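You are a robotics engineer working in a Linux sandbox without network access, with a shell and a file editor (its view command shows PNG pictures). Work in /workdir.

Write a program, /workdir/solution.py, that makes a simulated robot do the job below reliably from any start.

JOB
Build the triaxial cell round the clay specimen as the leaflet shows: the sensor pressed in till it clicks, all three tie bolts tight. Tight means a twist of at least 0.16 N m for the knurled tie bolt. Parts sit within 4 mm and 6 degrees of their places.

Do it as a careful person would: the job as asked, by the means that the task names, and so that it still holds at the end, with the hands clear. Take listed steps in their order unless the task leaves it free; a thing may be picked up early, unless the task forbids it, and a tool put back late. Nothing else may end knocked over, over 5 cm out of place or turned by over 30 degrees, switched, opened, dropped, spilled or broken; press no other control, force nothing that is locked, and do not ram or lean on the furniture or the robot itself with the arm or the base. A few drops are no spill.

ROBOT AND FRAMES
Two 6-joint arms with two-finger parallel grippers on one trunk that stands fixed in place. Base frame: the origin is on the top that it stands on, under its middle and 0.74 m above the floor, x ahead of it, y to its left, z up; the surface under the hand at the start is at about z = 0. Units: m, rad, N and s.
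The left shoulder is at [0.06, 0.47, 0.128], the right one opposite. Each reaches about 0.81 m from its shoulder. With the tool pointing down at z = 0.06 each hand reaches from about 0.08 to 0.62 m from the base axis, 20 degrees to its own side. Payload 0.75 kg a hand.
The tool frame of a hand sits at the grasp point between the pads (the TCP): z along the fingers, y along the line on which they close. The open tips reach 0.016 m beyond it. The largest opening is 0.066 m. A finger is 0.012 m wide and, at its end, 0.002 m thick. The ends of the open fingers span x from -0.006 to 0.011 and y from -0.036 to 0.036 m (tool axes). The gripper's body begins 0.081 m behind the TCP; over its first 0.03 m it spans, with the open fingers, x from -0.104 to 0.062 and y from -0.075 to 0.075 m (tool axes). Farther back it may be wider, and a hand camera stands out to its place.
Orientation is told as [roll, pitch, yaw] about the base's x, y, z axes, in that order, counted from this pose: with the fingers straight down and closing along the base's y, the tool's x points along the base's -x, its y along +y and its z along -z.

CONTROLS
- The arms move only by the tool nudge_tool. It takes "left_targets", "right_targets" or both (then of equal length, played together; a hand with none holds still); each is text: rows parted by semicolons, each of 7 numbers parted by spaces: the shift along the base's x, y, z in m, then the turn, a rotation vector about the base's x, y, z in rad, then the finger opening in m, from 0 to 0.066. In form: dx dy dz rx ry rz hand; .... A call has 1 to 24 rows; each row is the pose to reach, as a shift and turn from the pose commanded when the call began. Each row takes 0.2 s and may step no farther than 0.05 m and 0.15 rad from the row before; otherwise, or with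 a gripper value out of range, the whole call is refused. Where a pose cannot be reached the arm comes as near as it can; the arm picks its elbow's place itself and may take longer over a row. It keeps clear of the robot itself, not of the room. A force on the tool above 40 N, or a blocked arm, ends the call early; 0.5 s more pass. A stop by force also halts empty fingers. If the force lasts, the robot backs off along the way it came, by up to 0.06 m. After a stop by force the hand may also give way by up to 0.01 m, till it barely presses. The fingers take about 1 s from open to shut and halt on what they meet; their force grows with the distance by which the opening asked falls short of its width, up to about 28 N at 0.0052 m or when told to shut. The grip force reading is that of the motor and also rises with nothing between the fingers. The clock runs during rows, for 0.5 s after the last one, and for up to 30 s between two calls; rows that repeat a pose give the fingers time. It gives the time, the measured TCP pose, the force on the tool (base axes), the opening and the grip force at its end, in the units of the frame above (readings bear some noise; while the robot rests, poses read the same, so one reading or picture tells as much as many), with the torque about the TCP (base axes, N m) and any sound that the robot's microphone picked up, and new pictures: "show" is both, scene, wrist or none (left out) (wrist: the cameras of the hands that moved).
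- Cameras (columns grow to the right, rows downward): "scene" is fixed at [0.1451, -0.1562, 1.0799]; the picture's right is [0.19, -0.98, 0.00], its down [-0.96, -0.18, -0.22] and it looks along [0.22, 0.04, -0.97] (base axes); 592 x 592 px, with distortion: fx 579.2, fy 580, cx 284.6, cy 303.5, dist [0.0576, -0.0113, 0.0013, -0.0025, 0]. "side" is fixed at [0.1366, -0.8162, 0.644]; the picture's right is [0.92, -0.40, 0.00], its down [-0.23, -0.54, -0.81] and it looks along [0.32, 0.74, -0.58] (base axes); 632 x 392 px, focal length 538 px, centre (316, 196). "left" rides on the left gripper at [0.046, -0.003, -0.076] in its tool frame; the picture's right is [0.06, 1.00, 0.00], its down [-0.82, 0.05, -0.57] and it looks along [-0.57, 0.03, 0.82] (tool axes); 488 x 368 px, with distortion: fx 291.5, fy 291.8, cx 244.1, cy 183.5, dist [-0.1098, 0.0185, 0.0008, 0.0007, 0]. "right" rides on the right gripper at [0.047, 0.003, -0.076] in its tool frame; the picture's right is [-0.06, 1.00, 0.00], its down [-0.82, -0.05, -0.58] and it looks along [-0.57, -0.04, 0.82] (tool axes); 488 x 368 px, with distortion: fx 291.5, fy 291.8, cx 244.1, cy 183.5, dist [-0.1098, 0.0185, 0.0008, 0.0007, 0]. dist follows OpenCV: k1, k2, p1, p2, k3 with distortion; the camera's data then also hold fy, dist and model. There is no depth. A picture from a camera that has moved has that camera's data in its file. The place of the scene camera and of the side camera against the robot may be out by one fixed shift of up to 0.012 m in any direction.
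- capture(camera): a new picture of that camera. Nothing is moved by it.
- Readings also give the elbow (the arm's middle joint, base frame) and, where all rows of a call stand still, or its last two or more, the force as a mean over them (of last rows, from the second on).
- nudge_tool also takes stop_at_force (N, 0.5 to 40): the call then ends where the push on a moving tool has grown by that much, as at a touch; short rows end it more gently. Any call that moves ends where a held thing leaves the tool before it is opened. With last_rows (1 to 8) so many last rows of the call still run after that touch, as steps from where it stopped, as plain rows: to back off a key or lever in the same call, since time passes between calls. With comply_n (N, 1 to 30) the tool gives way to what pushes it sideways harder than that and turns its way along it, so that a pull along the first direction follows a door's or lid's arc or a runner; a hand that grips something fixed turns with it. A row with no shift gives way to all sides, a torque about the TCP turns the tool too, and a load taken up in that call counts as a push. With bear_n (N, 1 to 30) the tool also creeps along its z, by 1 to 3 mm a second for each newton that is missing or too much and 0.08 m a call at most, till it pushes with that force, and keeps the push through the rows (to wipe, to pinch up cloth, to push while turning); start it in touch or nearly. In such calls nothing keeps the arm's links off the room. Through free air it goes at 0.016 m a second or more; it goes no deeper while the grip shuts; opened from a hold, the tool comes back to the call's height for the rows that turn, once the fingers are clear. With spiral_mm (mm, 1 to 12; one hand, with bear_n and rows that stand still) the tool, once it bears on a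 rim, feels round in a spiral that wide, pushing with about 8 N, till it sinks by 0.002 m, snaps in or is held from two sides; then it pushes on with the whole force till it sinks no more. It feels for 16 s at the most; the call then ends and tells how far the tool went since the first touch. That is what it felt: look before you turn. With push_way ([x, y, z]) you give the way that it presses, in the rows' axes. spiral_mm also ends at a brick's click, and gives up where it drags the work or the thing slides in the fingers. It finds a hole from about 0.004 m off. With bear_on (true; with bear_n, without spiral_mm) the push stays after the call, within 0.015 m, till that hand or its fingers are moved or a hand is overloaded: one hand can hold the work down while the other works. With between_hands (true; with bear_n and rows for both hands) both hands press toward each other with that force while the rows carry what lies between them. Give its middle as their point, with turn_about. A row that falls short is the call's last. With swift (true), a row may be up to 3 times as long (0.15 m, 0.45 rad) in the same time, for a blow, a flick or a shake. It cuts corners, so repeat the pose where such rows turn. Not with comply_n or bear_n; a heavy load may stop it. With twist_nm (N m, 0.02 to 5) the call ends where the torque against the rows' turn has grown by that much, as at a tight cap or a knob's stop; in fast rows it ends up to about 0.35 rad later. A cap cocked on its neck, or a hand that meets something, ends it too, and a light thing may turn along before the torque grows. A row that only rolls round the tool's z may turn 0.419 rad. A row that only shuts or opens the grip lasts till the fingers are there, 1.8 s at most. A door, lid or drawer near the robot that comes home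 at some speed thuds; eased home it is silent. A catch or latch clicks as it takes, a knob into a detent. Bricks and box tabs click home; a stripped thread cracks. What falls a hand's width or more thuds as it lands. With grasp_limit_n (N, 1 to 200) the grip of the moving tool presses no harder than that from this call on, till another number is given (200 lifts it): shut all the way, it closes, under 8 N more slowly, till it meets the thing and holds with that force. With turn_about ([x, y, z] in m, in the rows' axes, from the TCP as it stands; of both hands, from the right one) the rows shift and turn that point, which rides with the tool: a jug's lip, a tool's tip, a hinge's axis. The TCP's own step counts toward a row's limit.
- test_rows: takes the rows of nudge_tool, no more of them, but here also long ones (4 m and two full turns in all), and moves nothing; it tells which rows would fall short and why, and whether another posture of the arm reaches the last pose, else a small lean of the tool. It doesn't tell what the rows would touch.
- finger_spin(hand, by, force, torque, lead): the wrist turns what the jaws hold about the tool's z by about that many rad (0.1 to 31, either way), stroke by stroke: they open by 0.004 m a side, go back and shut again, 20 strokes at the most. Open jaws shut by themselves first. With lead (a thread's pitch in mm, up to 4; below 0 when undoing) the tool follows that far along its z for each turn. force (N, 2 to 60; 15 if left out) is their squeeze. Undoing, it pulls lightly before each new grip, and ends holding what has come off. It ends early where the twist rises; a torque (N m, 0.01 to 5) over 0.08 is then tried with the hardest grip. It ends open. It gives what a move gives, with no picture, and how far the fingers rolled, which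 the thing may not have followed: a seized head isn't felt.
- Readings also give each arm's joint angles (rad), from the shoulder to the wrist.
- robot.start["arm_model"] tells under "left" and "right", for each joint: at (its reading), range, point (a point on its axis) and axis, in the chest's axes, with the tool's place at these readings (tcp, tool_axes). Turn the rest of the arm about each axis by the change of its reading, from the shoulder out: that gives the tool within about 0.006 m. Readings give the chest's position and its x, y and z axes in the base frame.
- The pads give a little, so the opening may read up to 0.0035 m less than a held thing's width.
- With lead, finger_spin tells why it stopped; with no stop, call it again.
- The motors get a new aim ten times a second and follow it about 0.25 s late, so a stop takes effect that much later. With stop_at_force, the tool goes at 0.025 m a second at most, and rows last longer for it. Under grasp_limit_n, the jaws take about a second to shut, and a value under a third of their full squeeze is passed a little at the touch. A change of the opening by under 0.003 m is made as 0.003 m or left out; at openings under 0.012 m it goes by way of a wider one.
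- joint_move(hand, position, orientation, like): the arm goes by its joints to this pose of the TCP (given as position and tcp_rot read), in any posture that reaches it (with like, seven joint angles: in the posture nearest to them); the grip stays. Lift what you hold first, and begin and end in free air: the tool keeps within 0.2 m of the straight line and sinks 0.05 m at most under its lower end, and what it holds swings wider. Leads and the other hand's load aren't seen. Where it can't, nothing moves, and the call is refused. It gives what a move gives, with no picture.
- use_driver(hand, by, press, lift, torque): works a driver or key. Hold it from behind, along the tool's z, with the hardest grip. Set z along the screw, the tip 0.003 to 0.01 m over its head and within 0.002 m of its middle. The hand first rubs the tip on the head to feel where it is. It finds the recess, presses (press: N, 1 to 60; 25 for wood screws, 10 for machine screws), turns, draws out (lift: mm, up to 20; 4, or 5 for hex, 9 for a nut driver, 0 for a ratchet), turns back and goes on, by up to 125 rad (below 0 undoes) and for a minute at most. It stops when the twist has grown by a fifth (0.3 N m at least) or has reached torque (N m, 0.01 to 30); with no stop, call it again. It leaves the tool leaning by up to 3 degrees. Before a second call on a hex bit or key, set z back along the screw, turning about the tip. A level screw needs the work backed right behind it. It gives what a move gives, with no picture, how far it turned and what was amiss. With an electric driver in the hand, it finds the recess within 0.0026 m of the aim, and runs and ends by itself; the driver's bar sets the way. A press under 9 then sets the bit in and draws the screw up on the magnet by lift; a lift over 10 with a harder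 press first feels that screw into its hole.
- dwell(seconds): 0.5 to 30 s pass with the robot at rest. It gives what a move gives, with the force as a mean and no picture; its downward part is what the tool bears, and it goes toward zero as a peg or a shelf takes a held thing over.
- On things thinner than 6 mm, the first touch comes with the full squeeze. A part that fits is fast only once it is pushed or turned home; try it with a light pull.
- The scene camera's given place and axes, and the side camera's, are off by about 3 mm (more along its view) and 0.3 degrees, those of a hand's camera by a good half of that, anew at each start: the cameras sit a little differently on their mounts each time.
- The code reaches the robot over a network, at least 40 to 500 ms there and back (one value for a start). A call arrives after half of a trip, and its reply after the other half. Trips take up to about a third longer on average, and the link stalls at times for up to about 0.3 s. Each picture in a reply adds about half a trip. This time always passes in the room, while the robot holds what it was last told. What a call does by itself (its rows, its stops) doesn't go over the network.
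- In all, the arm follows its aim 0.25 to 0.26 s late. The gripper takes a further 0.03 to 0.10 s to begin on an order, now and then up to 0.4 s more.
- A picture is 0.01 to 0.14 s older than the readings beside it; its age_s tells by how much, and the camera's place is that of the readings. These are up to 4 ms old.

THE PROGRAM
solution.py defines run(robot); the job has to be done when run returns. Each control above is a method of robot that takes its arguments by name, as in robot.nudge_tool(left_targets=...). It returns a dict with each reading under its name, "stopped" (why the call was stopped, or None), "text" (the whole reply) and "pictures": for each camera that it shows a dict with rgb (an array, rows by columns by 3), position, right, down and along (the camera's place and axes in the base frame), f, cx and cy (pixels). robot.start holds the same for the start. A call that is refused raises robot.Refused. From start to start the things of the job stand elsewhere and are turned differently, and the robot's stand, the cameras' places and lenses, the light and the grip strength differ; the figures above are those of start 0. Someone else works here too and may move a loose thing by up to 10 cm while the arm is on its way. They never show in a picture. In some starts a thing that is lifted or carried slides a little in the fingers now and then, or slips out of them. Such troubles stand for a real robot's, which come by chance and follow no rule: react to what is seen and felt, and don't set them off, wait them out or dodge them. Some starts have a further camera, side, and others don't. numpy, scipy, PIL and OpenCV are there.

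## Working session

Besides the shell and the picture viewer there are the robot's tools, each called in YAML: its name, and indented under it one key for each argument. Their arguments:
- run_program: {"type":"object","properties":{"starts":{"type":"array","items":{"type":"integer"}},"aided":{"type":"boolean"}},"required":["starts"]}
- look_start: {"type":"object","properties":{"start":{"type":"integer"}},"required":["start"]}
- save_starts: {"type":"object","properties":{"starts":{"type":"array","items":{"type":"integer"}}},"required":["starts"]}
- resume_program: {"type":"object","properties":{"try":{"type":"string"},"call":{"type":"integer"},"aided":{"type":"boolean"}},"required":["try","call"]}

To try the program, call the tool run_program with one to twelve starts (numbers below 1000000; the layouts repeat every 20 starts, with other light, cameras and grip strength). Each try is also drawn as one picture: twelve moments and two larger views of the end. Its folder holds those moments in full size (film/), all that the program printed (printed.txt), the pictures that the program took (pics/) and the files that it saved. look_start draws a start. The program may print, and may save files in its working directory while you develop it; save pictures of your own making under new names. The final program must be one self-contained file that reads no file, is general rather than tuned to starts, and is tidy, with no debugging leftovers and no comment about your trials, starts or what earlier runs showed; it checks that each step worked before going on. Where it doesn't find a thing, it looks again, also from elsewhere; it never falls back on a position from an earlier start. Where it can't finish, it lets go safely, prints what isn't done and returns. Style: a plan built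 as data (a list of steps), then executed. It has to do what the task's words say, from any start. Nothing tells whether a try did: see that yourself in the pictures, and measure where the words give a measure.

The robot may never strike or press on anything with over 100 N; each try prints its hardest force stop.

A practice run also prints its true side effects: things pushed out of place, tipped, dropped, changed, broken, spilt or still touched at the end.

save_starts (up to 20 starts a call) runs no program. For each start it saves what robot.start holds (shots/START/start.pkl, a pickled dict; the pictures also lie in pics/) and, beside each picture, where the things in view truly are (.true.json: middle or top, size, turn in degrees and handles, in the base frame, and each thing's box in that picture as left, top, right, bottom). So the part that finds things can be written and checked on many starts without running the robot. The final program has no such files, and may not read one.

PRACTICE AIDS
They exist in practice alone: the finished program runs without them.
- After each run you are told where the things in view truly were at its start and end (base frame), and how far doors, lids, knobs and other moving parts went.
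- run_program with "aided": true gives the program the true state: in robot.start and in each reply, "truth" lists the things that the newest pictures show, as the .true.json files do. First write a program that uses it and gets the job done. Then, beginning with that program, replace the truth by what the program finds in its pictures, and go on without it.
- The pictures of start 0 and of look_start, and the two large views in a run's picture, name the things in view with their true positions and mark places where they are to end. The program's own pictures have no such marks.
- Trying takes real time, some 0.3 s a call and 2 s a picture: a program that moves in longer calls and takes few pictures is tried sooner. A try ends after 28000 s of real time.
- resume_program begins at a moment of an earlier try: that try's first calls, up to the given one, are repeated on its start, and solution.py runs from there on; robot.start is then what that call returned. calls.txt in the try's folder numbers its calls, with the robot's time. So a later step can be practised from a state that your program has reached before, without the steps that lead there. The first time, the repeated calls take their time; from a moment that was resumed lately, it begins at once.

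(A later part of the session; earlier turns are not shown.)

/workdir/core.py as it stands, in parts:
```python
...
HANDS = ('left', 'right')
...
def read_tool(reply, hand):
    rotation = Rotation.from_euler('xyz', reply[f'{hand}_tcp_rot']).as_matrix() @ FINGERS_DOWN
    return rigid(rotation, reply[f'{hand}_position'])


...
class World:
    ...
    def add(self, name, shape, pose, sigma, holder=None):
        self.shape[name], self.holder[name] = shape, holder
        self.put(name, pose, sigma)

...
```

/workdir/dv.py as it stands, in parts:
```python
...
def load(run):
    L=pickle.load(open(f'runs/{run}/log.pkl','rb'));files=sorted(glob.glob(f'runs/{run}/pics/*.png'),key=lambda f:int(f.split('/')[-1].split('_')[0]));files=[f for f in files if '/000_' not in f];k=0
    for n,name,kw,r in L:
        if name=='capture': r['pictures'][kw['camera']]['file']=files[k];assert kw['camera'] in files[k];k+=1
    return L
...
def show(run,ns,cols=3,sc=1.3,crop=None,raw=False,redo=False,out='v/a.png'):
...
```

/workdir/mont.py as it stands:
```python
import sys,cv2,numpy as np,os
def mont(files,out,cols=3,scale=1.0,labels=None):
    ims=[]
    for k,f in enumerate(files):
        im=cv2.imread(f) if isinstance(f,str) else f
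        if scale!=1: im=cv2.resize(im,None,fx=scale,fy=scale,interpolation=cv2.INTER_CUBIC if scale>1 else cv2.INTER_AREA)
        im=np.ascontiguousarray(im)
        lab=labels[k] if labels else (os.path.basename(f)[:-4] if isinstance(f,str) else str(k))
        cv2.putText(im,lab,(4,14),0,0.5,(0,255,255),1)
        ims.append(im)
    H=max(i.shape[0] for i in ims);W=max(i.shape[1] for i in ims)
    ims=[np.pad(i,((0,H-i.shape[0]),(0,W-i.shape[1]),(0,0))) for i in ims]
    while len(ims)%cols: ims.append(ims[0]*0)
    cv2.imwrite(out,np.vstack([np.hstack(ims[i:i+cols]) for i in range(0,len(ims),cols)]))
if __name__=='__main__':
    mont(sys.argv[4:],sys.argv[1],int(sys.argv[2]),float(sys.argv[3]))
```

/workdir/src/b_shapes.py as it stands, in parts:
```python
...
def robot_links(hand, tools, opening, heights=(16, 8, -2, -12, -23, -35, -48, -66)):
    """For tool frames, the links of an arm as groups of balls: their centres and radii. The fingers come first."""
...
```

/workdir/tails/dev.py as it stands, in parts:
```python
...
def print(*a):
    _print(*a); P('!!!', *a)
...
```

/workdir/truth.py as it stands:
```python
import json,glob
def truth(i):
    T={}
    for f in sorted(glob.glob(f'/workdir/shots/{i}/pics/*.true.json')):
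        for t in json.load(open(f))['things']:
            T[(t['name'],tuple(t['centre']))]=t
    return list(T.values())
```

run_program:
  starts: [500,501,502,503,505,506,508,509,513,514,517,519]

```text
start 500: the program ran to its end; ended at 2259 s after 1063 calls; force stops 3, the hardest at 40 N; side effects: none; picture: runs/031_start500/film.png
truly, at the start (base frame, m): triaxial cell base middle [0.457, -0.101, 0.021], turned 176.0 degrees; porous stone middle [0.239, -0.092, 0.004], turned 119.0 degrees; clay specimen middle [0.32, 0.24, 0.035], turned -28.0 degrees; porous stone middle [0.295, -0.016, 0.004], turned 157.0 degrees; loading cap middle [0.247, 0.26, 0.008], turned 69.0 degrees; clear tube middle [0.404, 0.082, 0.066], turned -60.0 degrees; head plate middle [0.485, 0.267, 0.018], turned -127.0 degrees; loading ram middle [0.209, -0.146, 0.038], turned -76.0 degrees; pressure sensor middle [0.192, -0.293, 0.012], turned 92.0 degrees; knurled tie bolt middle [0.494, -0.294, 0.095], turned -96.0 degrees; knurled tie bolt middle [0.486, -0.374, 0.095], turned -96.0 degrees; knurled tie bolt middle [0.477, -0.453, 0.095], turned -96.0 degrees; bolt rack middle [0.444, -0.37, 0.024], turned -96.0 degrees; leaflet middle [0.708, -0.154, 0.133], turned -93.0 degrees
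truly, at the end (base frame, m): triaxial cell base middle [0.454, -0.103, 0.021], turned 178.0 degrees; porous stone middle [0.453, -0.129, 0.046], turned -64.0 degrees; clay specimen middle [0.454, -0.13, 0.085], turned -81.0 degrees; porous stone middle [0.454, -0.13, 0.124], turned -103.0 degrees; loading cap middle [0.454, -0.129, 0.136], turned 116.0 degrees; clear tube middle [0.453, -0.13, 0.09], turned -72.0 degrees; head plate middle [0.453, -0.13, 0.168], turned 178.0 degrees; loading ram middle [0.453, -0.13, 0.181], turned -129.0 degrees; pressure sensor middle [0.457, -0.019, 0.054], turned 107.0 degrees; knurled tie bolt middle [0.451, -0.175, 0.111], turned -62.0 degrees; knurled tie bolt middle [0.494, -0.108, 0.111], turned -12.0 degrees; knurled tie bolt middle [0.414, -0.105, 0.111], turned -17.0 degrees; bolt rack middle [0.444, -0.37, 0.024], turned -96.0 degrees
stack stone 2: the stone 2 is not where it was
find again stone 2 153
calls 45 77 110 144 187 229 267 317 362 405 452 603 836 1024 1063

start 501: the program ran to its end; ended at 2352 s after 1094 calls; force stops 0; side effects: none; picture: runs/031_start501/film.png
truly, at the start (base frame, m): triaxial cell base middle [0.36, -0.037, 0.021], turned -84.0 degrees; porous stone middle [0.554, 0.004, 0.004], turned 177.0 degrees; clay specimen middle [0.1, 0.067, 0.035], turned 108.0 degrees; porous stone middle [0.491, 0.138, 0.004], turned -120.0 degrees; loading cap middle [0.162, 0.081, 0.008], turned 22.0 degrees; clear tube middle [0.12, 0.163, 0.066], turned -161.0 degrees; head plate middle [0.352, 0.355, 0.018], turned 100.0 degrees; loading ram middle [0.521, -0.058, 0.038], turned 174.0 degrees; pressure sensor middle [0.581, -0.353, 0.012], turned 134.0 degrees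; knurled tie bolt middle [0.461, -0.29, 0.095], turned -117.0 degrees; knurled tie bolt middle [0.424, -0.361, 0.095], turned -117.0 degrees; knurled tie bolt middle [0.387, -0.432, 0.095], turned -117.0 degrees; bolt rack middle [0.387, -0.342, 0.024], turned -117.0 degrees
truly, at the end (base frame, m): triaxial cell base middle [0.36, -0.038, 0.021], turned -84.0 degrees; porous stone middle [0.387, -0.034, 0.124], turned 174.0 degrees; clay specimen middle [0.387, -0.034, 0.085], turned 23.0 degrees; porous stone middle [0.387, -0.035, 0.046], turned -99.0 degrees; loading cap middle [0.387, -0.033, 0.136], turned -51.0 degrees; clear tube middle [0.386, -0.035, 0.09], turned 166.0 degrees; head plate middle [0.387, -0.035, 0.168], turned 37.0 degrees; loading ram middle [0.387, -0.035, 0.181], turned 126.0 degrees; pressure sensor middle [0.277, -0.047, 0.054], turned 115.0 degrees; knurled tie bolt middle [0.432, -0.029, 0.111], turned -79.0 degrees; knurled tie bolt middle [0.359, 0.002, 0.111], turned 6.0 degrees; knurled tie bolt middle [0.368, -0.077, 0.111], turned -45.0 degrees; bolt rack middle [0.387, -0.342, 0.024], turned -117.0 degrees
stack stone 1: the stone 1 is not where it was
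find again stone 1 123
calls 48 116 156 187 219 256 291 322 363 406 449 664 883 1052 1094

start 502: the program ran to its end; ended at 2849 s after 1109 calls; force stops 0; side effects: none; picture: runs/031_start502/film.png
truly, at the start (base frame, m): triaxial cell base middle [0.414, -0.072, 0.021], turned -78.0 degrees; porous stone middle [0.149, -0.066, 0.004], turned -172.0 degrees; clay specimen middle [0.239, -0.109, 0.035], turned 3.0 degrees; porous stone middle [0.216, -0.043, 0.004], turned -22.0 degrees; loading cap middle [0.195, 0.157, 0.008], turned -55.0 degrees; clear tube middle [0.49, 0.122, 0.066], turned -17.0 degrees; head plate middle [0.526, 0.261, 0.018], turned 19.0 degrees; loading ram middle [0.587, -0.403, 0.038], turned 66.0 degrees; pressure sensor middle [0.18, -0.259, 0.012], turned 114.0 degrees; knurled tie bolt middle [0.444, -0.305, 0.095], turned -89.0 degrees; knurled tie bolt middle [0.446, -0.385, 0.095], turned -89.0 degrees; knurled tie bolt middle [0.448, -0.465, 0.095], turned -89.0 degrees; bolt rack middle [0.404, -0.386, 0.024], turned -89.0 degrees; leaflet middle [0.682, -0.096, 0.133], turned -89.0 degrees
truly, at the end (base frame, m): triaxial cell base middle [0.414, -0.072, 0.021], turned -78.0 degrees; porous stone middle [0.441, -0.065, 0.046], turned -149.0 degrees; clay specimen middle [0.44, -0.066, 0.085], turned -15.0 degrees; porous stone middle [0.442, -0.065, 0.124], turned -60.0 degrees; loading cap middle [0.441, -0.065, 0.136], turned -92.0 degrees; clear tube middle [0.44, -0.067, 0.09], turned -67.0 degrees; head plate middle [0.44, -0.067, 0.168], turned 42.0 degrees; loading ram middle [0.44, -0.067, 0.181], turned 88.0 degrees; pressure sensor middle [0.333, -0.09, 0.054], turned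 167.0 degrees; knurled tie bolt middle [0.485, -0.057, 0.111], turned -37.0 degrees; knurled tie bolt middle [0.409, -0.032, 0.111], turned 33.0 degrees; knurled tie bolt middle [0.426, -0.11, 0.111], turned -37.0 degrees; bolt rack middle [0.404, -0.386, 0.024], turned -89.0 degrees
calls 50 84 118 147 181 223 256 287 338 382 425 685 888 1072 1109

start 503: the program ran to its end; ended at 2339 s after 980 calls; force stops 0; side effects: none; picture: runs/031_start503/film.png
truly, at the start (base frame, m): triaxial cell base middle [0.361, -0.094, 0.021], turned -96.0 degrees; porous stone middle [0.125, 0.011, 0.004], turned 102.0 degrees; clay specimen middle [0.469, 0.079, 0.035], turned -65.0 degrees; porous stone middle [0.178, 0.347, 0.004], turned 44.0 degrees; loading cap middle [0.359, 0.069, 0.008], turned -138.0 degrees; clear tube middle [0.53, 0.184, 0.066], turned -60.0 degrees; head plate middle [0.297, 0.236, 0.018], turned -96.0 degrees; loading ram middle [0.276, -0.418, 0.038], turned -173.0 degrees; pressure sensor middle [0.51, -0.481, 0.012], turned 110.0 degrees; knurled tie bolt middle [0.455, -0.257, 0.095], turned -91.0 degrees; knurled tie bolt middle [0.453, -0.337, 0.095], turned -91.0 degrees; knurled tie bolt middle [0.452, -0.417, 0.095], turned -91.0 degrees; leaflet middle [0.61, -0.223, 0.133], turned -93.0 degrees; bolt rack middle [0.412, -0.336, 0.024], turned -91.0 degrees
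truly, at the end (base frame, m): triaxial cell base middle [0.361, -0.094, 0.021], turned -96.0 degrees; porous stone middle [0.388, -0.096, 0.124], turned 46.0 degrees; clay specimen middle [0.387, -0.096, 0.085], turned -112.0 degrees; porous stone middle [0.387, -0.096, 0.046], turned -91.0 degrees; loading cap middle [0.387, -0.097, 0.136], turned -173.0 degrees; clear tube middle [0.387, -0.097, 0.09], turned -56.0 degrees; head plate middle [0.388, -0.097, 0.168], turned 144.0 degrees; loading ram middle [0.388, -0.097, 0.181], turned -179.0 degrees; pressure sensor middle [0.278, -0.085, 0.054], turned 74.0 degrees; knurled tie bolt middle [0.433, -0.101, 0.111], turned -94.0 degrees; knurled tie bolt middle [0.369, -0.055, 0.111], turned -29.0 degrees; knurled tie bolt middle [0.36, -0.134, 0.111], turned -25.0 degrees; bolt rack middle [0.412, -0.336, 0.024], turned -91.0 degrees
calls 50 118 150 180 219 252 287 320 361 405 445 638 820 941 980

start 505: the program ran to its end; ended at 2318 s after 1067 calls; force stops 0; side effects: none; picture: runs/031_start505/film.png
truly, at the start (base frame, m): triaxial cell base middle [0.329, -0.051, 0.021], turned -92.0 degrees; porous stone middle [0.264, 0.099, 0.004], turned 43.0 degrees; clay specimen middle [0.4, 0.122, 0.035], turned 162.0 degrees; porous stone middle [0.185, 0.142, 0.004], turned 33.0 degrees; loading cap middle [0.121, 0.342, 0.008], turned -17.0 degrees; clear tube middle [0.514, 0.104, 0.066], turned 173.0 degrees; head plate middle [0.353, 0.328, 0.018], turned 45.0 degrees; loading ram middle [0.431, -0.256, 0.038], turned -49.0 degrees; pressure sensor middle [0.271, -0.294, 0.02], turned 123.0 degrees; knurled tie bolt middle [0.33, -0.223, 0.095], turned -82.0 degrees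; knurled tie bolt middle [0.341, -0.302, 0.095], turned -82.0 degrees; knurled tie bolt middle [0.353, -0.381, 0.095], turned -82.0 degrees; bolt rack middle [0.3, -0.308, 0.024], turned -82.0 degrees; leaflet middle [0.68, -0.046, 0.133], turned -88.0 degrees
truly, at the end (base frame, m): triaxial cell base middle [0.329, -0.051, 0.021], turned -92.0 degrees; porous stone middle [0.356, -0.053, 0.046], turned 31.0 degrees; clay specimen middle [0.356, -0.053, 0.085], turned 151.0 degrees; porous stone middle [0.357, -0.054, 0.124], turned -9.0 degrees; loading cap middle [0.356, -0.054, 0.136], turned -178.0 degrees; clear tube middle [0.356, -0.051, 0.09], turned 151.0 degrees; head plate middle [0.355, -0.052, 0.168], turned 28.0 degrees; loading ram middle [0.355, -0.052, 0.181], turned -40.0 degrees; pressure sensor middle [0.245, -0.048, 0.054], turned -24.0 degrees; knurled tie bolt middle [0.401, -0.053, 0.111], turned -60.0 degrees; knurled tie bolt middle [0.333, -0.011, 0.111], turned 8.0 degrees; knurled tie bolt middle [0.331, -0.091, 0.111], turned -31.0 degrees; bolt rack middle [0.3, -0.308, 0.024], turned -82.0 degrees
calls 46 124 162 193 225 273 310 341 394 438 486 695 909 1031 1067

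start 506: the program ran to its end; ended at 3121 s after 1234 calls; force stops 0; side effects: none; picture: runs/031_start506/film.png
truly, at the start (base frame, m): triaxial cell base middle [0.474, -0.037, 0.021], turned 4.0 degrees; porous stone middle [0.306, -0.075, 0.004], turned 31.0 degrees; clay specimen middle [0.284, 0.164, 0.035], turned 159.0 degrees; porous stone middle [0.444, 0.157, 0.004], turned -60.0 degrees; loading cap middle [0.514, 0.124, 0.008], turned 84.0 degrees; clear tube middle [0.268, 0.021, 0.066], turned 123.0 degrees; head plate middle [0.458, 0.358, 0.018], turned -13.0 degrees; loading ram middle [0.496, -0.329, 0.038], turned -137.0 degrees; pressure sensor middle [0.473, -0.268, 0.012], turned -133.0 degrees; knurled tie bolt middle [0.388, -0.253, 0.095], turned -113.0 degrees; knurled tie bolt middle [0.357, -0.327, 0.095], turned -113.0 degrees; knurled tie bolt middle [0.326, -0.401, 0.095], turned -113.0 degrees; bolt rack middle [0.319, -0.311, 0.024], turned -113.0 degrees
truly, at the end (base frame, m): triaxial cell base middle [0.474, -0.037, 0.021], turned 4.0 degrees; porous stone middle [0.473, -0.009, 0.124], turned -25.0 degrees; clay specimen middle [0.474, -0.011, 0.085], turned 133.0 degrees; porous stone middle [0.473, -0.011, 0.046], turned -76.0 degrees; loading cap middle [0.473, -0.01, 0.136], turned 88.0 degrees; clear tube middle [0.473, -0.01, 0.09], turned 77.0 degrees; head plate middle [0.472, -0.01, 0.168], turned 4.0 degrees; loading ram middle [0.472, -0.01, 0.181], turned -154.0 degrees; pressure sensor middle [0.48, -0.12, 0.054], turned 86.0 degrees; knurled tie bolt middle [0.469, 0.035, 0.111], turned -5.0 degrees; knurled tie bolt middle [0.434, -0.036, 0.111], turned -86.0 degrees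; knurled tie bolt middle [0.514, -0.031, 0.111], turned -35.0 degrees; bolt rack middle [0.319, -0.311, 0.024], turned -113.0 degrees
calls 46 119 151 188 220 251 288 317 368 412 457 702 932 1196 1234

start 508: the program ran to its end; ended at 1890 s after 975 calls; force stops 0; side effects: none; picture: runs/031_start508/film.png
truly, at the start (base frame, m): triaxial cell base middle [0.26, -0.032, 0.021], turned -171.0 degrees; porous stone middle [0.058, 0.178, 0.004], turned -28.0 degrees; clay specimen middle [0.044, 0.097, 0.035], turned 101.0 degrees; porous stone middle [0.14, 0.148, 0.004], turned 159.0 degrees; loading cap middle [0.354, 0.174, 0.008], turned -76.0 degrees; clear tube middle [0.279, 0.154, 0.066], turned -13.0 degrees; head plate middle [0.465, 0.324, 0.018], turned 8.0 degrees; loading ram middle [0.277, -0.43, 0.038], turned -170.0 degrees; pressure sensor middle [0.446, -0.07, 0.012], turned 33.0 degrees; knurled tie bolt middle [0.376, -0.195, 0.095], turned -91.0 degrees; knurled tie bolt middle [0.375, -0.275, 0.095], turned -91.0 degrees; knurled tie bolt middle [0.374, -0.355, 0.095], turned -91.0 degrees; bolt rack middle [0.334, -0.275, 0.024], turned -91.0 degrees; leaflet middle [0.617, -0.06, 0.133], turned -89.0 degrees
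truly, at the end (base frame, m): triaxial cell base middle [0.26, -0.032, 0.021], turned -171.0 degrees; porous stone middle [0.264, -0.059, 0.124], turned -79.0 degrees; clay specimen middle [0.265, -0.058, 0.085], turned 99.0 degrees; porous stone middle [0.264, -0.059, 0.046], turned 158.0 degrees; loading cap middle [0.264, -0.057, 0.136], turned -47.0 degrees; clear tube middle [0.265, -0.058, 0.09], turned -44.0 degrees; head plate middle [0.264, -0.059, 0.168], turned -51.0 degrees; loading ram middle [0.264, -0.058, 0.181], turned -111.0 degrees; pressure sensor middle [0.247, 0.05, 0.054], turned 127.0 degrees; knurled tie bolt middle [0.272, -0.103, 0.111], turned -37.0 degrees; knurled tie bolt middle [0.3, -0.029, 0.111], turned -86.0 degrees; knurled tie bolt middle [0.221, -0.042, 0.111], turned 24.0 degrees; bolt rack middle [0.334, -0.275, 0.024], turned -91.0 degrees
calls 48 95 132 171 220 252 291 322 366 409 453 597 795 936 975

start 509: the program ran to its end; ended at 2023 s after 971 calls; force stops 2, the hardest at 40 N; side effects: none; picture: runs/031_start509/film.png
truly, at the start (base frame, m): triaxial cell base middle [0.364, -0.094, 0.021], turned -91.0 degrees; porous stone middle [0.311, 0.065, 0.004], turned 17.0 degrees; clay specimen middle [0.116, 0.197, 0.035], turned -50.0 degrees; porous stone middle [0.118, 0.054, 0.004], turned -173.0 degrees; loading cap middle [0.126, -0.022, 0.008], turned -54.0 degrees; clear tube middle [0.347, 0.214, 0.066], turned 32.0 degrees; head plate middle [0.233, 0.336, 0.018], turned -178.0 degrees; loading ram middle [0.519, -0.29, 0.038], turned 34.0 degrees; pressure sensor middle [0.236, -0.344, 0.012], turned 110.0 degrees; knurled tie bolt middle [0.441, -0.26, 0.095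], turned -90.0 degrees; knurled tie bolt middle [0.441, -0.34, 0.095], turned -90.0 degrees; knurled tie bolt middle [0.441, -0.42, 0.095], turned -90.0 degrees; bolt rack middle [0.4, -0.34, 0.024], turned -90.0 degrees; leaflet middle [0.623, -0.012, 0.133], turned -91.0 degrees
truly, at the end (base frame, m): triaxial cell base middle [0.364, -0.094, 0.021], turned -91.0 degrees; porous stone middle [0.391, -0.095, 0.124], turned -23.0 degrees; clay specimen middle [0.39, -0.094, 0.085], turned -71.0 degrees; porous stone middle [0.391, -0.093, 0.046], turned 176.0 degrees; loading cap middle [0.391, -0.094, 0.136], turned -104.0 degrees; clear tube middle [0.391, -0.094, 0.09], turned -18.0 degrees; head plate middle [0.39, -0.094, 0.168], turned -91.0 degrees; loading ram middle [0.39, -0.094, 0.181], turned 54.0 degrees; pressure sensor middle [0.281, -0.092, 0.054], turned 119.0 degrees; knurled tie bolt middle [0.437, -0.095, 0.111], turned -61.0 degrees; knurled tie bolt middle [0.368, -0.054, 0.111], turned 9.0 degrees; knurled tie bolt middle [0.367, -0.134, 0.111], turned -30.0 degrees; bolt rack middle [0.4, -0.34, 0.024], turned -90.0 degrees
start bolt 2: the robot refused: it found no way there; nothing moved
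start bolt 2: the bolt 2 is already fast in its seat
find again bolt 2 388
calls 46 80 116 153 188 218 262 292 342 395 438 629 813 935 971

start 513: the program ran to its end; ended at 2214 s after 1027 calls; force stops 0; side effects: none; picture: runs/031_start513/film.png
truly, at the start (base frame, m): triaxial cell base middle [0.28, -0.037, 0.021], turned -94.0 degrees; porous stone middle [0.094, -0.159, 0.004], turned 70.0 degrees; clay specimen middle [0.112, -0.078, 0.035], turned 136.0 degrees; porous stone middle [0.103, 0.023, 0.004], turned 172.0 degrees; loading cap middle [0.174, 0.249, 0.008], turned 132.0 degrees; clear tube middle [0.454, 0.006, 0.066], turned 166.0 degrees; head plate middle [0.023, 0.215, 0.018], turned 119.0 degrees; loading ram middle [0.421, -0.18, 0.038], turned -108.0 degrees; pressure sensor middle [0.162, -0.307, 0.012], turned -24.0 degrees; knurled tie bolt middle [0.374, -0.289, 0.095], turned -91.0 degrees; knurled tie bolt middle [0.372, -0.369, 0.095], turned -91.0 degrees; knurled tie bolt middle [0.371, -0.449, 0.095], turned -91.0 degrees; bolt rack middle [0.331, -0.368, 0.024], turned -91.0 degrees; leaflet middle [0.625, -0.056, 0.133], turned -87.0 degrees
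truly, at the end (base frame, m): triaxial cell base middle [0.28, -0.037, 0.021], turned -94.0 degrees; porous stone middle [0.308, -0.038, 0.046], turned 56.0 degrees; clay specimen middle [0.307, -0.039, 0.085], turned 102.0 degrees; porous stone middle [0.308, -0.039, 0.124], turned -41.0 degrees; loading cap middle [0.306, -0.039, 0.136], turned 108.0 degrees; clear tube middle [0.307, -0.039, 0.09], turned 172.0 degrees; head plate middle [0.306, -0.039, 0.168], turned 146.0 degrees; loading ram middle [0.306, -0.04, 0.181], turned -102.0 degrees; pressure sensor middle [0.197, -0.031, 0.054], turned -9.0 degrees; knurled tie bolt middle [0.352, -0.042, 0.111], turned -56.0 degrees; knurled tie bolt middle [0.286, 0.002, 0.111], turned 17.0 degrees; knurled tie bolt middle [0.281, -0.077, 0.111], turned 113.0 degrees; bolt rack middle [0.331, -0.368, 0.024], turned -91.0 degrees
calls 46 120 170 201 238 273 313 345 387 438 481 676 867 989 1027

start 514: the program ran to its end; ended at 2017 s after 876 calls; force stops 0; side effects: none; picture: runs/031_start514/film.png
truly, at the start (base frame, m): triaxial cell base middle [0.219, -0.005, 0.021], turned 84.0 degrees; porous stone middle [0.46, -0.075, 0.004], turned -58.0 degrees; clay specimen middle [0.478, 0.123, 0.035], turned 118.0 degrees; porous stone middle [0.382, -0.056, 0.004], turned -150.0 degrees; loading cap middle [0.22, 0.288, 0.008], turned -7.0 degrees; clear tube middle [0.36, 0.229, 0.066], turned -95.0 degrees; head plate middle [0.473, 0.254, 0.018], turned -7.0 degrees; loading ram middle [0.275, -0.4, 0.038], turned 179.0 degrees; pressure sensor middle [0.214, -0.278, 0.012], turned 19.0 degrees; knurled tie bolt middle [0.377, -0.176, 0.095], turned -86.0 degrees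; knurled tie bolt middle [0.383, -0.256, 0.095], turned -86.0 degrees; knurled tie bolt middle [0.388, -0.336, 0.095], turned -86.0 degrees; bolt rack middle [0.341, -0.259, 0.024], turned -86.0 degrees; leaflet middle [0.615, -0.05, 0.133], turned -90.0 degrees
truly, at the end (base frame, m): triaxial cell base middle [0.219, -0.005, 0.021], turned 84.0 degrees; porous stone middle [0.193, -0.002, 0.046], turned 37.0 degrees; clay specimen middle [0.192, -0.002, 0.085], turned 71.0 degrees; porous stone middle [0.193, -0.003, 0.124], turned -116.0 degrees; loading cap middle [0.193, -0.003, 0.136], turned -22.0 degrees; clear tube middle [0.193, -0.002, 0.09], turned -131.0 degrees; head plate middle [0.193, -0.002, 0.168], turned -36.0 degrees; loading ram middle [0.193, -0.002, 0.181], turned -167.0 degrees; pressure sensor middle [0.302, -0.014, 0.054], turned 164.0 degrees; knurled tie bolt middle [0.147, 0.003, 0.111], turned -4.0 degrees; knurled tie bolt middle [0.212, -0.044, 0.111], turned -24.0 degrees; knurled tie bolt middle [0.22, 0.035, 0.111], turned -18.0 degrees
calls 48 83 119 151 183 217 251 281 333 375 420 555 697 837 876

start 517: the program ran to its end; ended at 2216 s after 949 calls; force stops 1, the hardest at 40 N; side effects: none; picture: runs/031_start517/film.png
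truly, at the start (base frame, m): triaxial cell base middle [0.38, -0.078, 0.021], turned 180.0 degrees; porous stone middle [0.121, 0.17, 0.004], turned 112.0 degrees; clay specimen middle [0.201, -0.027, 0.035], turned 110.0 degrees; porous stone middle [0.234, 0.101, 0.004], turned -94.0 degrees; loading cap middle [0.104, 0.036, 0.008], turned 14.0 degrees; clear tube middle [0.465, 0.196, 0.066], turned 69.0 degrees; head plate middle [0.339, 0.238, 0.018], turned 16.0 degrees; loading ram middle [0.245, -0.272, 0.038], turned 107.0 degrees; pressure sensor middle [0.359, -0.419, 0.02], turned -19.0 degrees; knurled tie bolt middle [0.481, -0.289, 0.095], turned -119.0 degrees; knurled tie bolt middle [0.442, -0.359, 0.095], turned -119.0 degrees; knurled tie bolt middle [0.403, -0.429, 0.095], turned -119.0 degrees; bolt rack middle [0.406, -0.339, 0.024], turned -119.0 degrees; leaflet middle [0.672, -0.078, 0.133], turned -90.0 degrees
truly, at the end (base frame, m): triaxial cell base middle [0.38, -0.078, 0.021], turned 180.0 degrees; porous stone middle [0.38, -0.104, 0.046], turned 102.0 degrees; clay specimen middle [0.381, -0.104, 0.085], turned 90.0 degrees; porous stone middle [0.381, -0.104, 0.124], turned -125.0 degrees; loading cap middle [0.381, -0.104, 0.136], turned -86.0 degrees; clear tube middle [0.38, -0.105, 0.09], turned 9.0 degrees; head plate middle [0.38, -0.105, 0.168], turned -60.0 degrees; loading ram middle [0.38, -0.105, 0.181], turned 87.0 degrees; pressure sensor middle [0.38, 0.005, 0.054], turned 164.0 degrees; knurled tie bolt middle [0.38, -0.151, 0.111], turned -59.0 degrees; knurled tie bolt middle [0.42, -0.082, 0.111], turned -101.0 degrees; knurled tie bolt middle [0.34, -0.081, 0.111], turned 60.0 degrees; bolt rack middle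 [0.406, -0.339, 0.024], turned -119.0 degrees
calls 48 99 133 164 196 226 261 292 333 378 422 558 780 910 949

start 519: the program ran to its end; ended at 2697 s after 1258 calls; force stops 0; side effects: none; picture: runs/031_start519/film.png
truly, at the start (base frame, m): triaxial cell base middle [0.424, -0.047, 0.021], turned -95.0 degrees; porous stone middle [0.519, 0.346, 0.004], turned 26.0 degrees; clay specimen middle [0.593, 0.217, 0.035], turned -129.0 degrees; porous stone middle [0.351, 0.337, 0.004], turned 100.0 degrees; loading cap middle [0.295, 0.142, 0.008], turned 128.0 degrees; clear tube middle [0.17, 0.215, 0.066], turned 36.0 degrees; head plate middle [0.45, 0.221, 0.018], turned 9.0 degrees; loading ram middle [0.238, -0.312, 0.038], turned 61.0 degrees; pressure sensor middle [0.412, -0.288, 0.02], turned 64.0 degrees; knurled tie bolt middle [0.515, -0.232, 0.095], turned -92.0 degrees; knurled tie bolt middle [0.513, -0.313, 0.095], turned -92.0 degrees; knurled tie bolt middle [0.511, -0.392, 0.095], turned -92.0 degrees; bolt rack middle [0.472, -0.311, 0.024], turned -92.0 degrees; leaflet middle [0.671, -0.118, 0.133], turned -87.0 degrees
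truly, at the end (base frame, m): triaxial cell base middle [0.424, -0.047, 0.021], turned -94.0 degrees; porous stone middle [0.45, -0.048, 0.046], turned 23.0 degrees; clay specimen middle [0.45, -0.049, 0.085], turned -163.0 degrees; porous stone middle [0.451, -0.049, 0.124], turned 26.0 degrees; loading cap middle [0.451, -0.05, 0.136], turned 104.0 degrees; clear tube middle [0.45, -0.049, 0.09], turned 13.0 degrees; head plate middle [0.45, -0.049, 0.168], turned 26.0 degrees; loading ram middle [0.45, -0.049, 0.181], turned 127.0 degrees; pressure sensor middle [0.34, -0.04, 0.054], turned -15.0 degrees; knurled tie bolt middle [0.496, -0.052, 0.111], turned -14.0 degrees; knurled tie bolt middle [0.43, -0.007, 0.111], turned -3.0 degrees; knurled tie bolt middle [0.424, -0.087, 0.111], turned -23.0 degrees
calls 50 128 158 198 232 271 313 344 400 443 491 739 1013 1220 1258
```

```bash
cd /workdir; for s in 500 509 517; do echo == $s; grep -n -i -B7 -A7 'force' runs/031_start$s/dev.txt | cut -c1-170; done
```

```text
== 500
325-  283 look right ok: be hd te b1  
326-     offset head [ 0.8 -0.6 34.8] lean 0.3 
327-  284 move l 2 rows t=555 miss [ 0.3 -0.3 -8.4] 
328-  285 move l 2 rows t=557 miss [ 0.5 -1.1 -4.7] 
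329-  286 look left ok: hd  
330-  287 look right ok: be hd te b1  
331-     offset head [ 0.5 -1.5 17.3] lean 0.2 
332:  289 move l 1 rows t=560 miss [ 0.1  1.8 -7.7] stopped in row 3 (left hand): the force on the tool passed its limit at 40 N (the readings are from after the stop); t
333-  290 look left ok: hd  
334-  291 look right ok: be hd te b1  
335-     offset head [-0.1  2.5  5.3] lean 1.5 
336:  293 move l 2 rows t=563 miss [-1.3  0.2 -7.9] stopped in row 5 (left hand): the force on the tool passed its limit at 40 N (the readings are from after the stop); t
337-  294 look left ok: hd  
338-  295 look right ok: be hd te b1  
339-     offset head [-1.7  0.7  5.2] lean 1.3 
340-  296 move l 2 rows t=566 miss [ 1.1  0.1 -5.4] 
341-  297 move l 1 rows t=567 miss [ 0.2 -1.  -3.9] 
342-  298 move l 1 rows t=569 miss [-0.2 -0.3 -4. ] 
343-  299 look left ok: hd  
344-  300 look right ok: be hd te b1  
345-     offset head [-0.4 -0.2  9.4] lean 0.5 
346-     LOWER
347:  302 move l 3 rows t=572 miss [-1.   1.2  7.4] tz 0.00 stopped in row 4 (left hand): the force on the tool passed its limit at 40 N (the readings are from after the 
348-  303 look left ok: hd  
349-  304 look right ok: be hd te b1  
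350-     offset head [-1.5  1.7  5.9] lean 1.2 
351-  305 move l 1 rows t=574 miss [-0.3  0.6  3.1] tz 0.00 
352-  306 move l 1 rows t=576 miss [-0.6  0.7  3.5] 
353-  307 move l 1 rows t=578 miss [-0.2  0.2  0.6] 
354-  308 look left ok: hd  
== 509
438-  377 move r 3 rows t=653 miss [-0.4 -0.6  2.8] tz -0.04 
439-  378 look right ok: hd b1 b2  
440-  379 look left ok: be hd sr te rm b1 b2  
441-     offset bolt 2 [-0.5 -0.1  1.1] lean 0.4 
442-     circle -2.35 
443-  381 move r 41 rows t=664 miss [-1.  -0.4  2. ] tz 1.00 
444-!!! start bolt 2: the robot refused: it found no way there; nothing moved
445:  385 move r 3 rows t=668 miss [-0.   0.2 -7. ] tz 0.10 stopped in row 5 (right hand): the force on the tool passed its limit at 40 N (the readings are from after the
446-  386 move r 1 rows t=670 miss [-0.2  0.2  0.2] tz 0.07 
447-  387 grip r 41 -> 41.300000000000004 0.1 
448-  388 move r 3 rows t=673 miss [-0.6 -1.3  3.8] 
449-!!! start bolt 2: the bolt 2 is already fast in its seat
450-!!! find again bolt 2 388
451-  389 look scene ok: be hd rm b1 b3  
452-  390 move r 17 rows t=678 miss [-0.1  0.6 -1.5] 
== 517
478-     LOWER
479-  408 move r 3 rows t=865 miss [0.8 0.1 2.5] tz -0.07 
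480-  409 look right ok: be hd sr b1 b3  
481-  410 look left ok: be hd te b1 b2 b3  
482-     offset bolt 3 [0.7 1.3 0.9] lean 0.6 
483-     circle -2.45 
484-  412 move r 26 rows t=875 miss [-0.7 -0.   1.5] tz 0.02 
485:  414 move r 3 rows t=879 miss [ 0.3  0.1 -7.1] tz 0.06 stopped in row 7 (right hand): the force on the tool passed its limit at 40 N (the readings are from after the
486-  415 move r 1 rows t=880 miss [ 0.1  0.  -0.1] tz 0.04 
487-  416 grip r 41 -> 40.9 0.0 
488-     circle 2.45 
489-  418 move r 26 rows t=890 miss [ 0.7 -0.3 -0.5] 
490-  419 move r 8 rows t=893 miss [ 1.2  0.1 -0.3] 
491-  420 look right ok: be hd sr b1 b3  
492-  421 look left ok: be hd te b1 b2 b3  
```

```bash
cd /workdir; sed -n 378,390p runs/031_start509/calls.txt | cut -c1-260; python3 - <<'E'
from dv import *
np.set_printoptions(precision=2)
for run,ns in (('031_start509',(381,382,383,384,385)),('031_start517',(412,413,414,415)),('031_start500',(284,285,288,289,292,293,301,302))):
    for n,name,kw,r in pickle.load(open(f'runs/{run}/log.pkl','rb')):
        if n in ns:
            h='left' if run[-3:]=='500' else 'right'
            print(run,n,name,r[h+'_joint angles'],r[h+'_position'],r[h+'_ft_force'],r['stopped'])
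E
grep -l "force on the tool passed" runs/02[678]*/dev.txt runs/03*/dev.txt | xargs grep -c "force on the tool passed"
```

```text
378 653.4 s capture
379 653.6 s capture
380 659.3 s nudge_tool
381 664.1 s nudge_tool
382 665.7 s nudge_tool
383 667.3 s nudge_tool
384 668.1 s joint_move
385 669.6 s nudge_tool
386 670.8 s nudge_tool
387 672.9 s nudge_tool
388 673.0 s capture
389 678.1 s nudge_tool
390 678.2 s capture
031_start509 381 nudge_tool [1.103, 0.667, 0.0, 0.693, -0.428, 1.817, 1.566] [0.3636, -0.0462, 0.2071] [-9.8, -19.6, -12.6] None
031_start509 382 nudge_tool [1.101, 0.684, 0.0, 0.66, -0.424, 1.843, 1.553] [0.3633, -0.0461, 0.2072] [-1.0, 0.3, 0.7] stopped in row 5 (right hand): the force on the tool passed its limit at 40 N (the readings are from after the stop) (hand on the other arm); the commanded pose is now the measured one
031_start509 384 nudge_tool [1.101, 0.7, 0.0, 0.632, -0.422, 1.864, 1.548] [0.3634, -0.046, 0.2073] [0.6, 4.1, 2.4] stopped in row 5 (right hand): the force on the tool passed its limit at 40 N (the readings are from after the stop) (hand on the other arm); the commanded pose is now the measured one
031_start509 385 joint_move [1.101, 0.7, 0.0, 0.632, -0.422, 1.864, 1.548] [0.3634, -0.0461, 0.2073] [-5.4, -13.5, -12.7] None
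031_start517 412 nudge_tool [0.901, 0.567, 0.0, 0.805, 0.079, 1.936, 0.278] [0.3422, -0.0907, 0.2119] [-11.6, -14.0, -15.8] None
031_start517 413 nudge_tool [0.901, 0.588, 0.0, 0.77, 0.079, 1.967, 0.278] [0.3424, -0.0906, 0.212] [6.2, 7.0, 6.1] stopped in row 7 (right hand): the force on the tool passed its limit at 40 N (the readings are from after the stop); the commanded pose is now the measured one
031_start517 414 joint_move [0.901, 0.588, 0.0, 0.77, 0.079, 1.967, 0.278] [0.3425, -0.0906, 0.212] [6.9, 8.9, 5.3] None
031_start517 415 nudge_tool [0.901, 0.571, 0.0, 0.798, 0.079, 1.941, 0.278] [0.3423, -0.0907, 0.2119] [2.5, 3.5, -1.3] None
031_start500 284 nudge_tool [1.007, 0.775, 0.0, 0.723, -0.079, 0.719, 0.096] [0.4485, -0.1255, 0.2038] [-5.5, 9.3, -12.4] None
031_start500 285 nudge_tool [1.007, 0.773, 0.0, 0.719, -0.077, 0.714, 0.096] [0.4485, -0.1266, 0.2073] [14.6, -23.6, 1.5] None
031_start500 288 nudge_tool [1.007, 0.771, 0.0, 0.752, -0.087, 0.705, 0.096] [0.4486, -0.1237, 0.1943] [-13.0, 18.9, -9.4] stopped in row 3 (left hand): the force on the tool passed its limit at 40 N (the readings are from after the stop); the commanded pose is now the measured one
031_start500 289 joint_move [1.007, 0.771, 0.0, 0.747, -0.087, 0.712, 0.096] [0.4482, -0.1237, 0.1952] [8.4, -13.9, -1.9] None
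031_start500 292 nudge_tool [1.007, 0.77, 0.0, 0.756, -0.073, 0.695, 0.089] [0.4473, -0.1255, 0.195] [-4.6, 7.2, -4.9] stopped in row 5 (left hand): the force on the tool passed its limit at 40 N (the readings are from after the stop); the commanded pose is now the measured one
031_start500 293 joint_move [1.007, 0.77, 0.0, 0.752, -0.07, 0.703, 0.089] [0.4466, -0.1249, 0.195] [-5.8, 7.3, -10.3] None
031_start500 301 nudge_tool [1.007, 0.764, 0.0, 0.764, -0.077, 0.691, 0.091] [0.4473, -0.1246, 0.1951] [-15.3, 24.1, -10.2] stopped in row 4 (left hand): the force on the tool passed its limit at 40 N (the readings are from after the stop); the commanded pose is now the measured one
031_start500 302 joint_move [1.007, 0.764, 0.0, 0.761, -0.075, 0.698, 0.091] [0.4469, -0.1241, 0.1953] [-2.1, 3.6, -12.1] None
runs/026_start300/dev.txt:1
runs/027_start317/dev.txt:1
runs/027_start320/dev.txt:1
runs/028_start400/dev.txt:4
runs/030_start432/dev.txt:1
runs/031_start500/dev.txt:3
runs/031_start509/dev.txt:1
runs/031_start517/dev.txt:1
```

```bash
cd /workdir; cat > t35.py <<'E'
from dv import *
import sys,re
np.set_printoptions(precision=2)
for run in sorted(r.split('/')[1] for p in sys.argv[1:] for r in glob.glob(f'runs/{p}_*')):
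    L=pickle.load(open(f'runs/{run}/log.pkl','rb'));steps={}
    for l in open(f'runs/{run}/dev.txt'):
        if l.startswith('STEP'): steps[int(l.split('call')[1].split()[0])]=' '.join(l.split('call')[0].split()[2:])
    near=[];msgs=[]
    for n,name,kw,r in L:
        if 'left_position' not in r: continue
        if r.get('stopped') and '(hand' in r['stopped'] or 'other arm' in r.get('text',''): msgs.append(n)
        B={h:robot_links(h,read_tool(r,h)[None],r[h+'_opening']) for h in HANDS}
        C={h:(np.vstack([c[0] for c,_ in B[h]]),np.concatenate([x for _,x in B[h]])) for h in HANDS}
        d=(cdist(C['left'][0],C['right'][0])-C['left'][1][:,None]-C['right'][1]).min()
        near.append((d*1000,n,steps[max(k for k in steps if k<=n)] if n>=min(steps) else 'survey'))
    near.sort();out=[];seen=set()
    for d,n,s in near:
        if s not in seen and d<25: seen.add(s);out.append('%.0f@%d %s'%(d,n,s))
    print(run,msgs,out)
E
python3 t35.py 026 027 028 031; python3 -c "
from dv import *
show('031_start509',[378,379,389],cols=3,sc=1.1,raw=True)"
```

```text
026_start300 [] ['-13@428 start bolt 3', '10@380 start bolt 2', '24@201 stack cap']
026_start301 [] ['24@306 fit head', '24@368 start bolt 1']
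026_start302 [] ['4@365 start bolt 1']
026_start303 [] ['13@405 start bolt 1']
026_start304 [] []
026_start305 [] []
026_start310 [] ['21@340 start bolt 1']
026_start311 [] ['23@167 stack clay']
026_start312 [] ['24@228 stack cap', '24@231 fit tube']
026_start313 [] ['17@379 start bolt 1', '24@470 start bolt 3']
026_start314 [] ['12@239 stack cap', '13@242 fit tube', '14@206 stack stone 2']
026_start315 [] ['22@334 start bolt 1']
027_start306 [] ['12@401 start bolt 2']
027_start307 [] ['23@329 start bolt 1']
027_start308 [] ['17@131 stack stone 1', '18@134 stack clay', '21@196 stack stone 2', '21@199 stack cap']
027_start309 [] ['8@116 stack clay', '8@336 start bolt 1', '8@113 stack stone 1', '13@387 start bolt 2']
027_start316 [] ['21@349 start bolt 1']
027_start317 [] []
027_start318 [] []
027_start319 [] ['-11@392 start bolt 1', '-6@481 start bolt 3']
027_start320 [] ['-12@474 start bolt 3', '9@423 start bolt 2']
027_start322 [] ['21@375 start bolt 1', '22@465 start bolt 3']
027_start330 [] ['19@190 stack stone 2', '19@193 stack cap', '22@335 start bolt 1']
027_start334 [] ['13@180 stack cap', '13@177 stack stone 2']
028_start400 [] ['-8@512 start bolt 3', '10@469 start bolt 2']
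028_start406 [] ['8@429 start bolt 2']
028_start407 [] []
028_start409 [] ['-5@399 start bolt 2', '5@235 fit tube', '5@232 stack cap', '7@356 start bolt 1', '8@129 stack clay', '9@126 stack stone 1']
028_start414 [] ['16@170 stack stone 2', '16@173 stack cap', '21@206 fit tube', '24@311 start bolt 1', '24@84 stack stone 1']
028_start416 [] ['6@386 start bolt 2', '24@346 start bolt 1']
028_start417 [] []
028_start418 [] ['25@259 stack cap', '25@262 fit tube']
028_start434 [] ['17@229 stack cap', '18@226 stack stone 2', '22@376 start bolt 1']
028_start438 [] []
028_start454 [] ['15@232 stack cap', '15@235 fit tube', '17@191 stack stone 2', '23@123 stack clay', '23@120 stack stone 1']
028_start458 [] []
031_start500 [] ['-11@444 start bolt 3', '6@397 start bolt 2', '14@107 stack stone 1', '14@110 stack clay']
031_start501 [] []
031_start502 [] ['5@332 start bolt 1']
031_start503 [] ['21@355 start bolt 1', '21@216 stack stone 2', '22@219 stack cap']
031_start505 [] []
031_start506 [] ['12@406 start bolt 2']
031_start508 [] ['15@129 stack stone 1', '15@132 stack clay']
031_start509 [382, 384] ['-4@381 start bolt 2', '8@336 start bolt 1', '11@215 stack cap', '11@218 fit tube', '24@67 press in sensor']
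031_start513 [] ['17@381 start bolt 1', '19@270 stack cap', '19@273 fit tube']
031_start514 [] ['16@217 fit tube', '16@214 stack cap', '16@180 stack stone 2']
031_start517 [] []
031_start519 [] ['-11@393 start bolt 1', '-5@483 start bolt 3', '24@214 stack stone 2']
```

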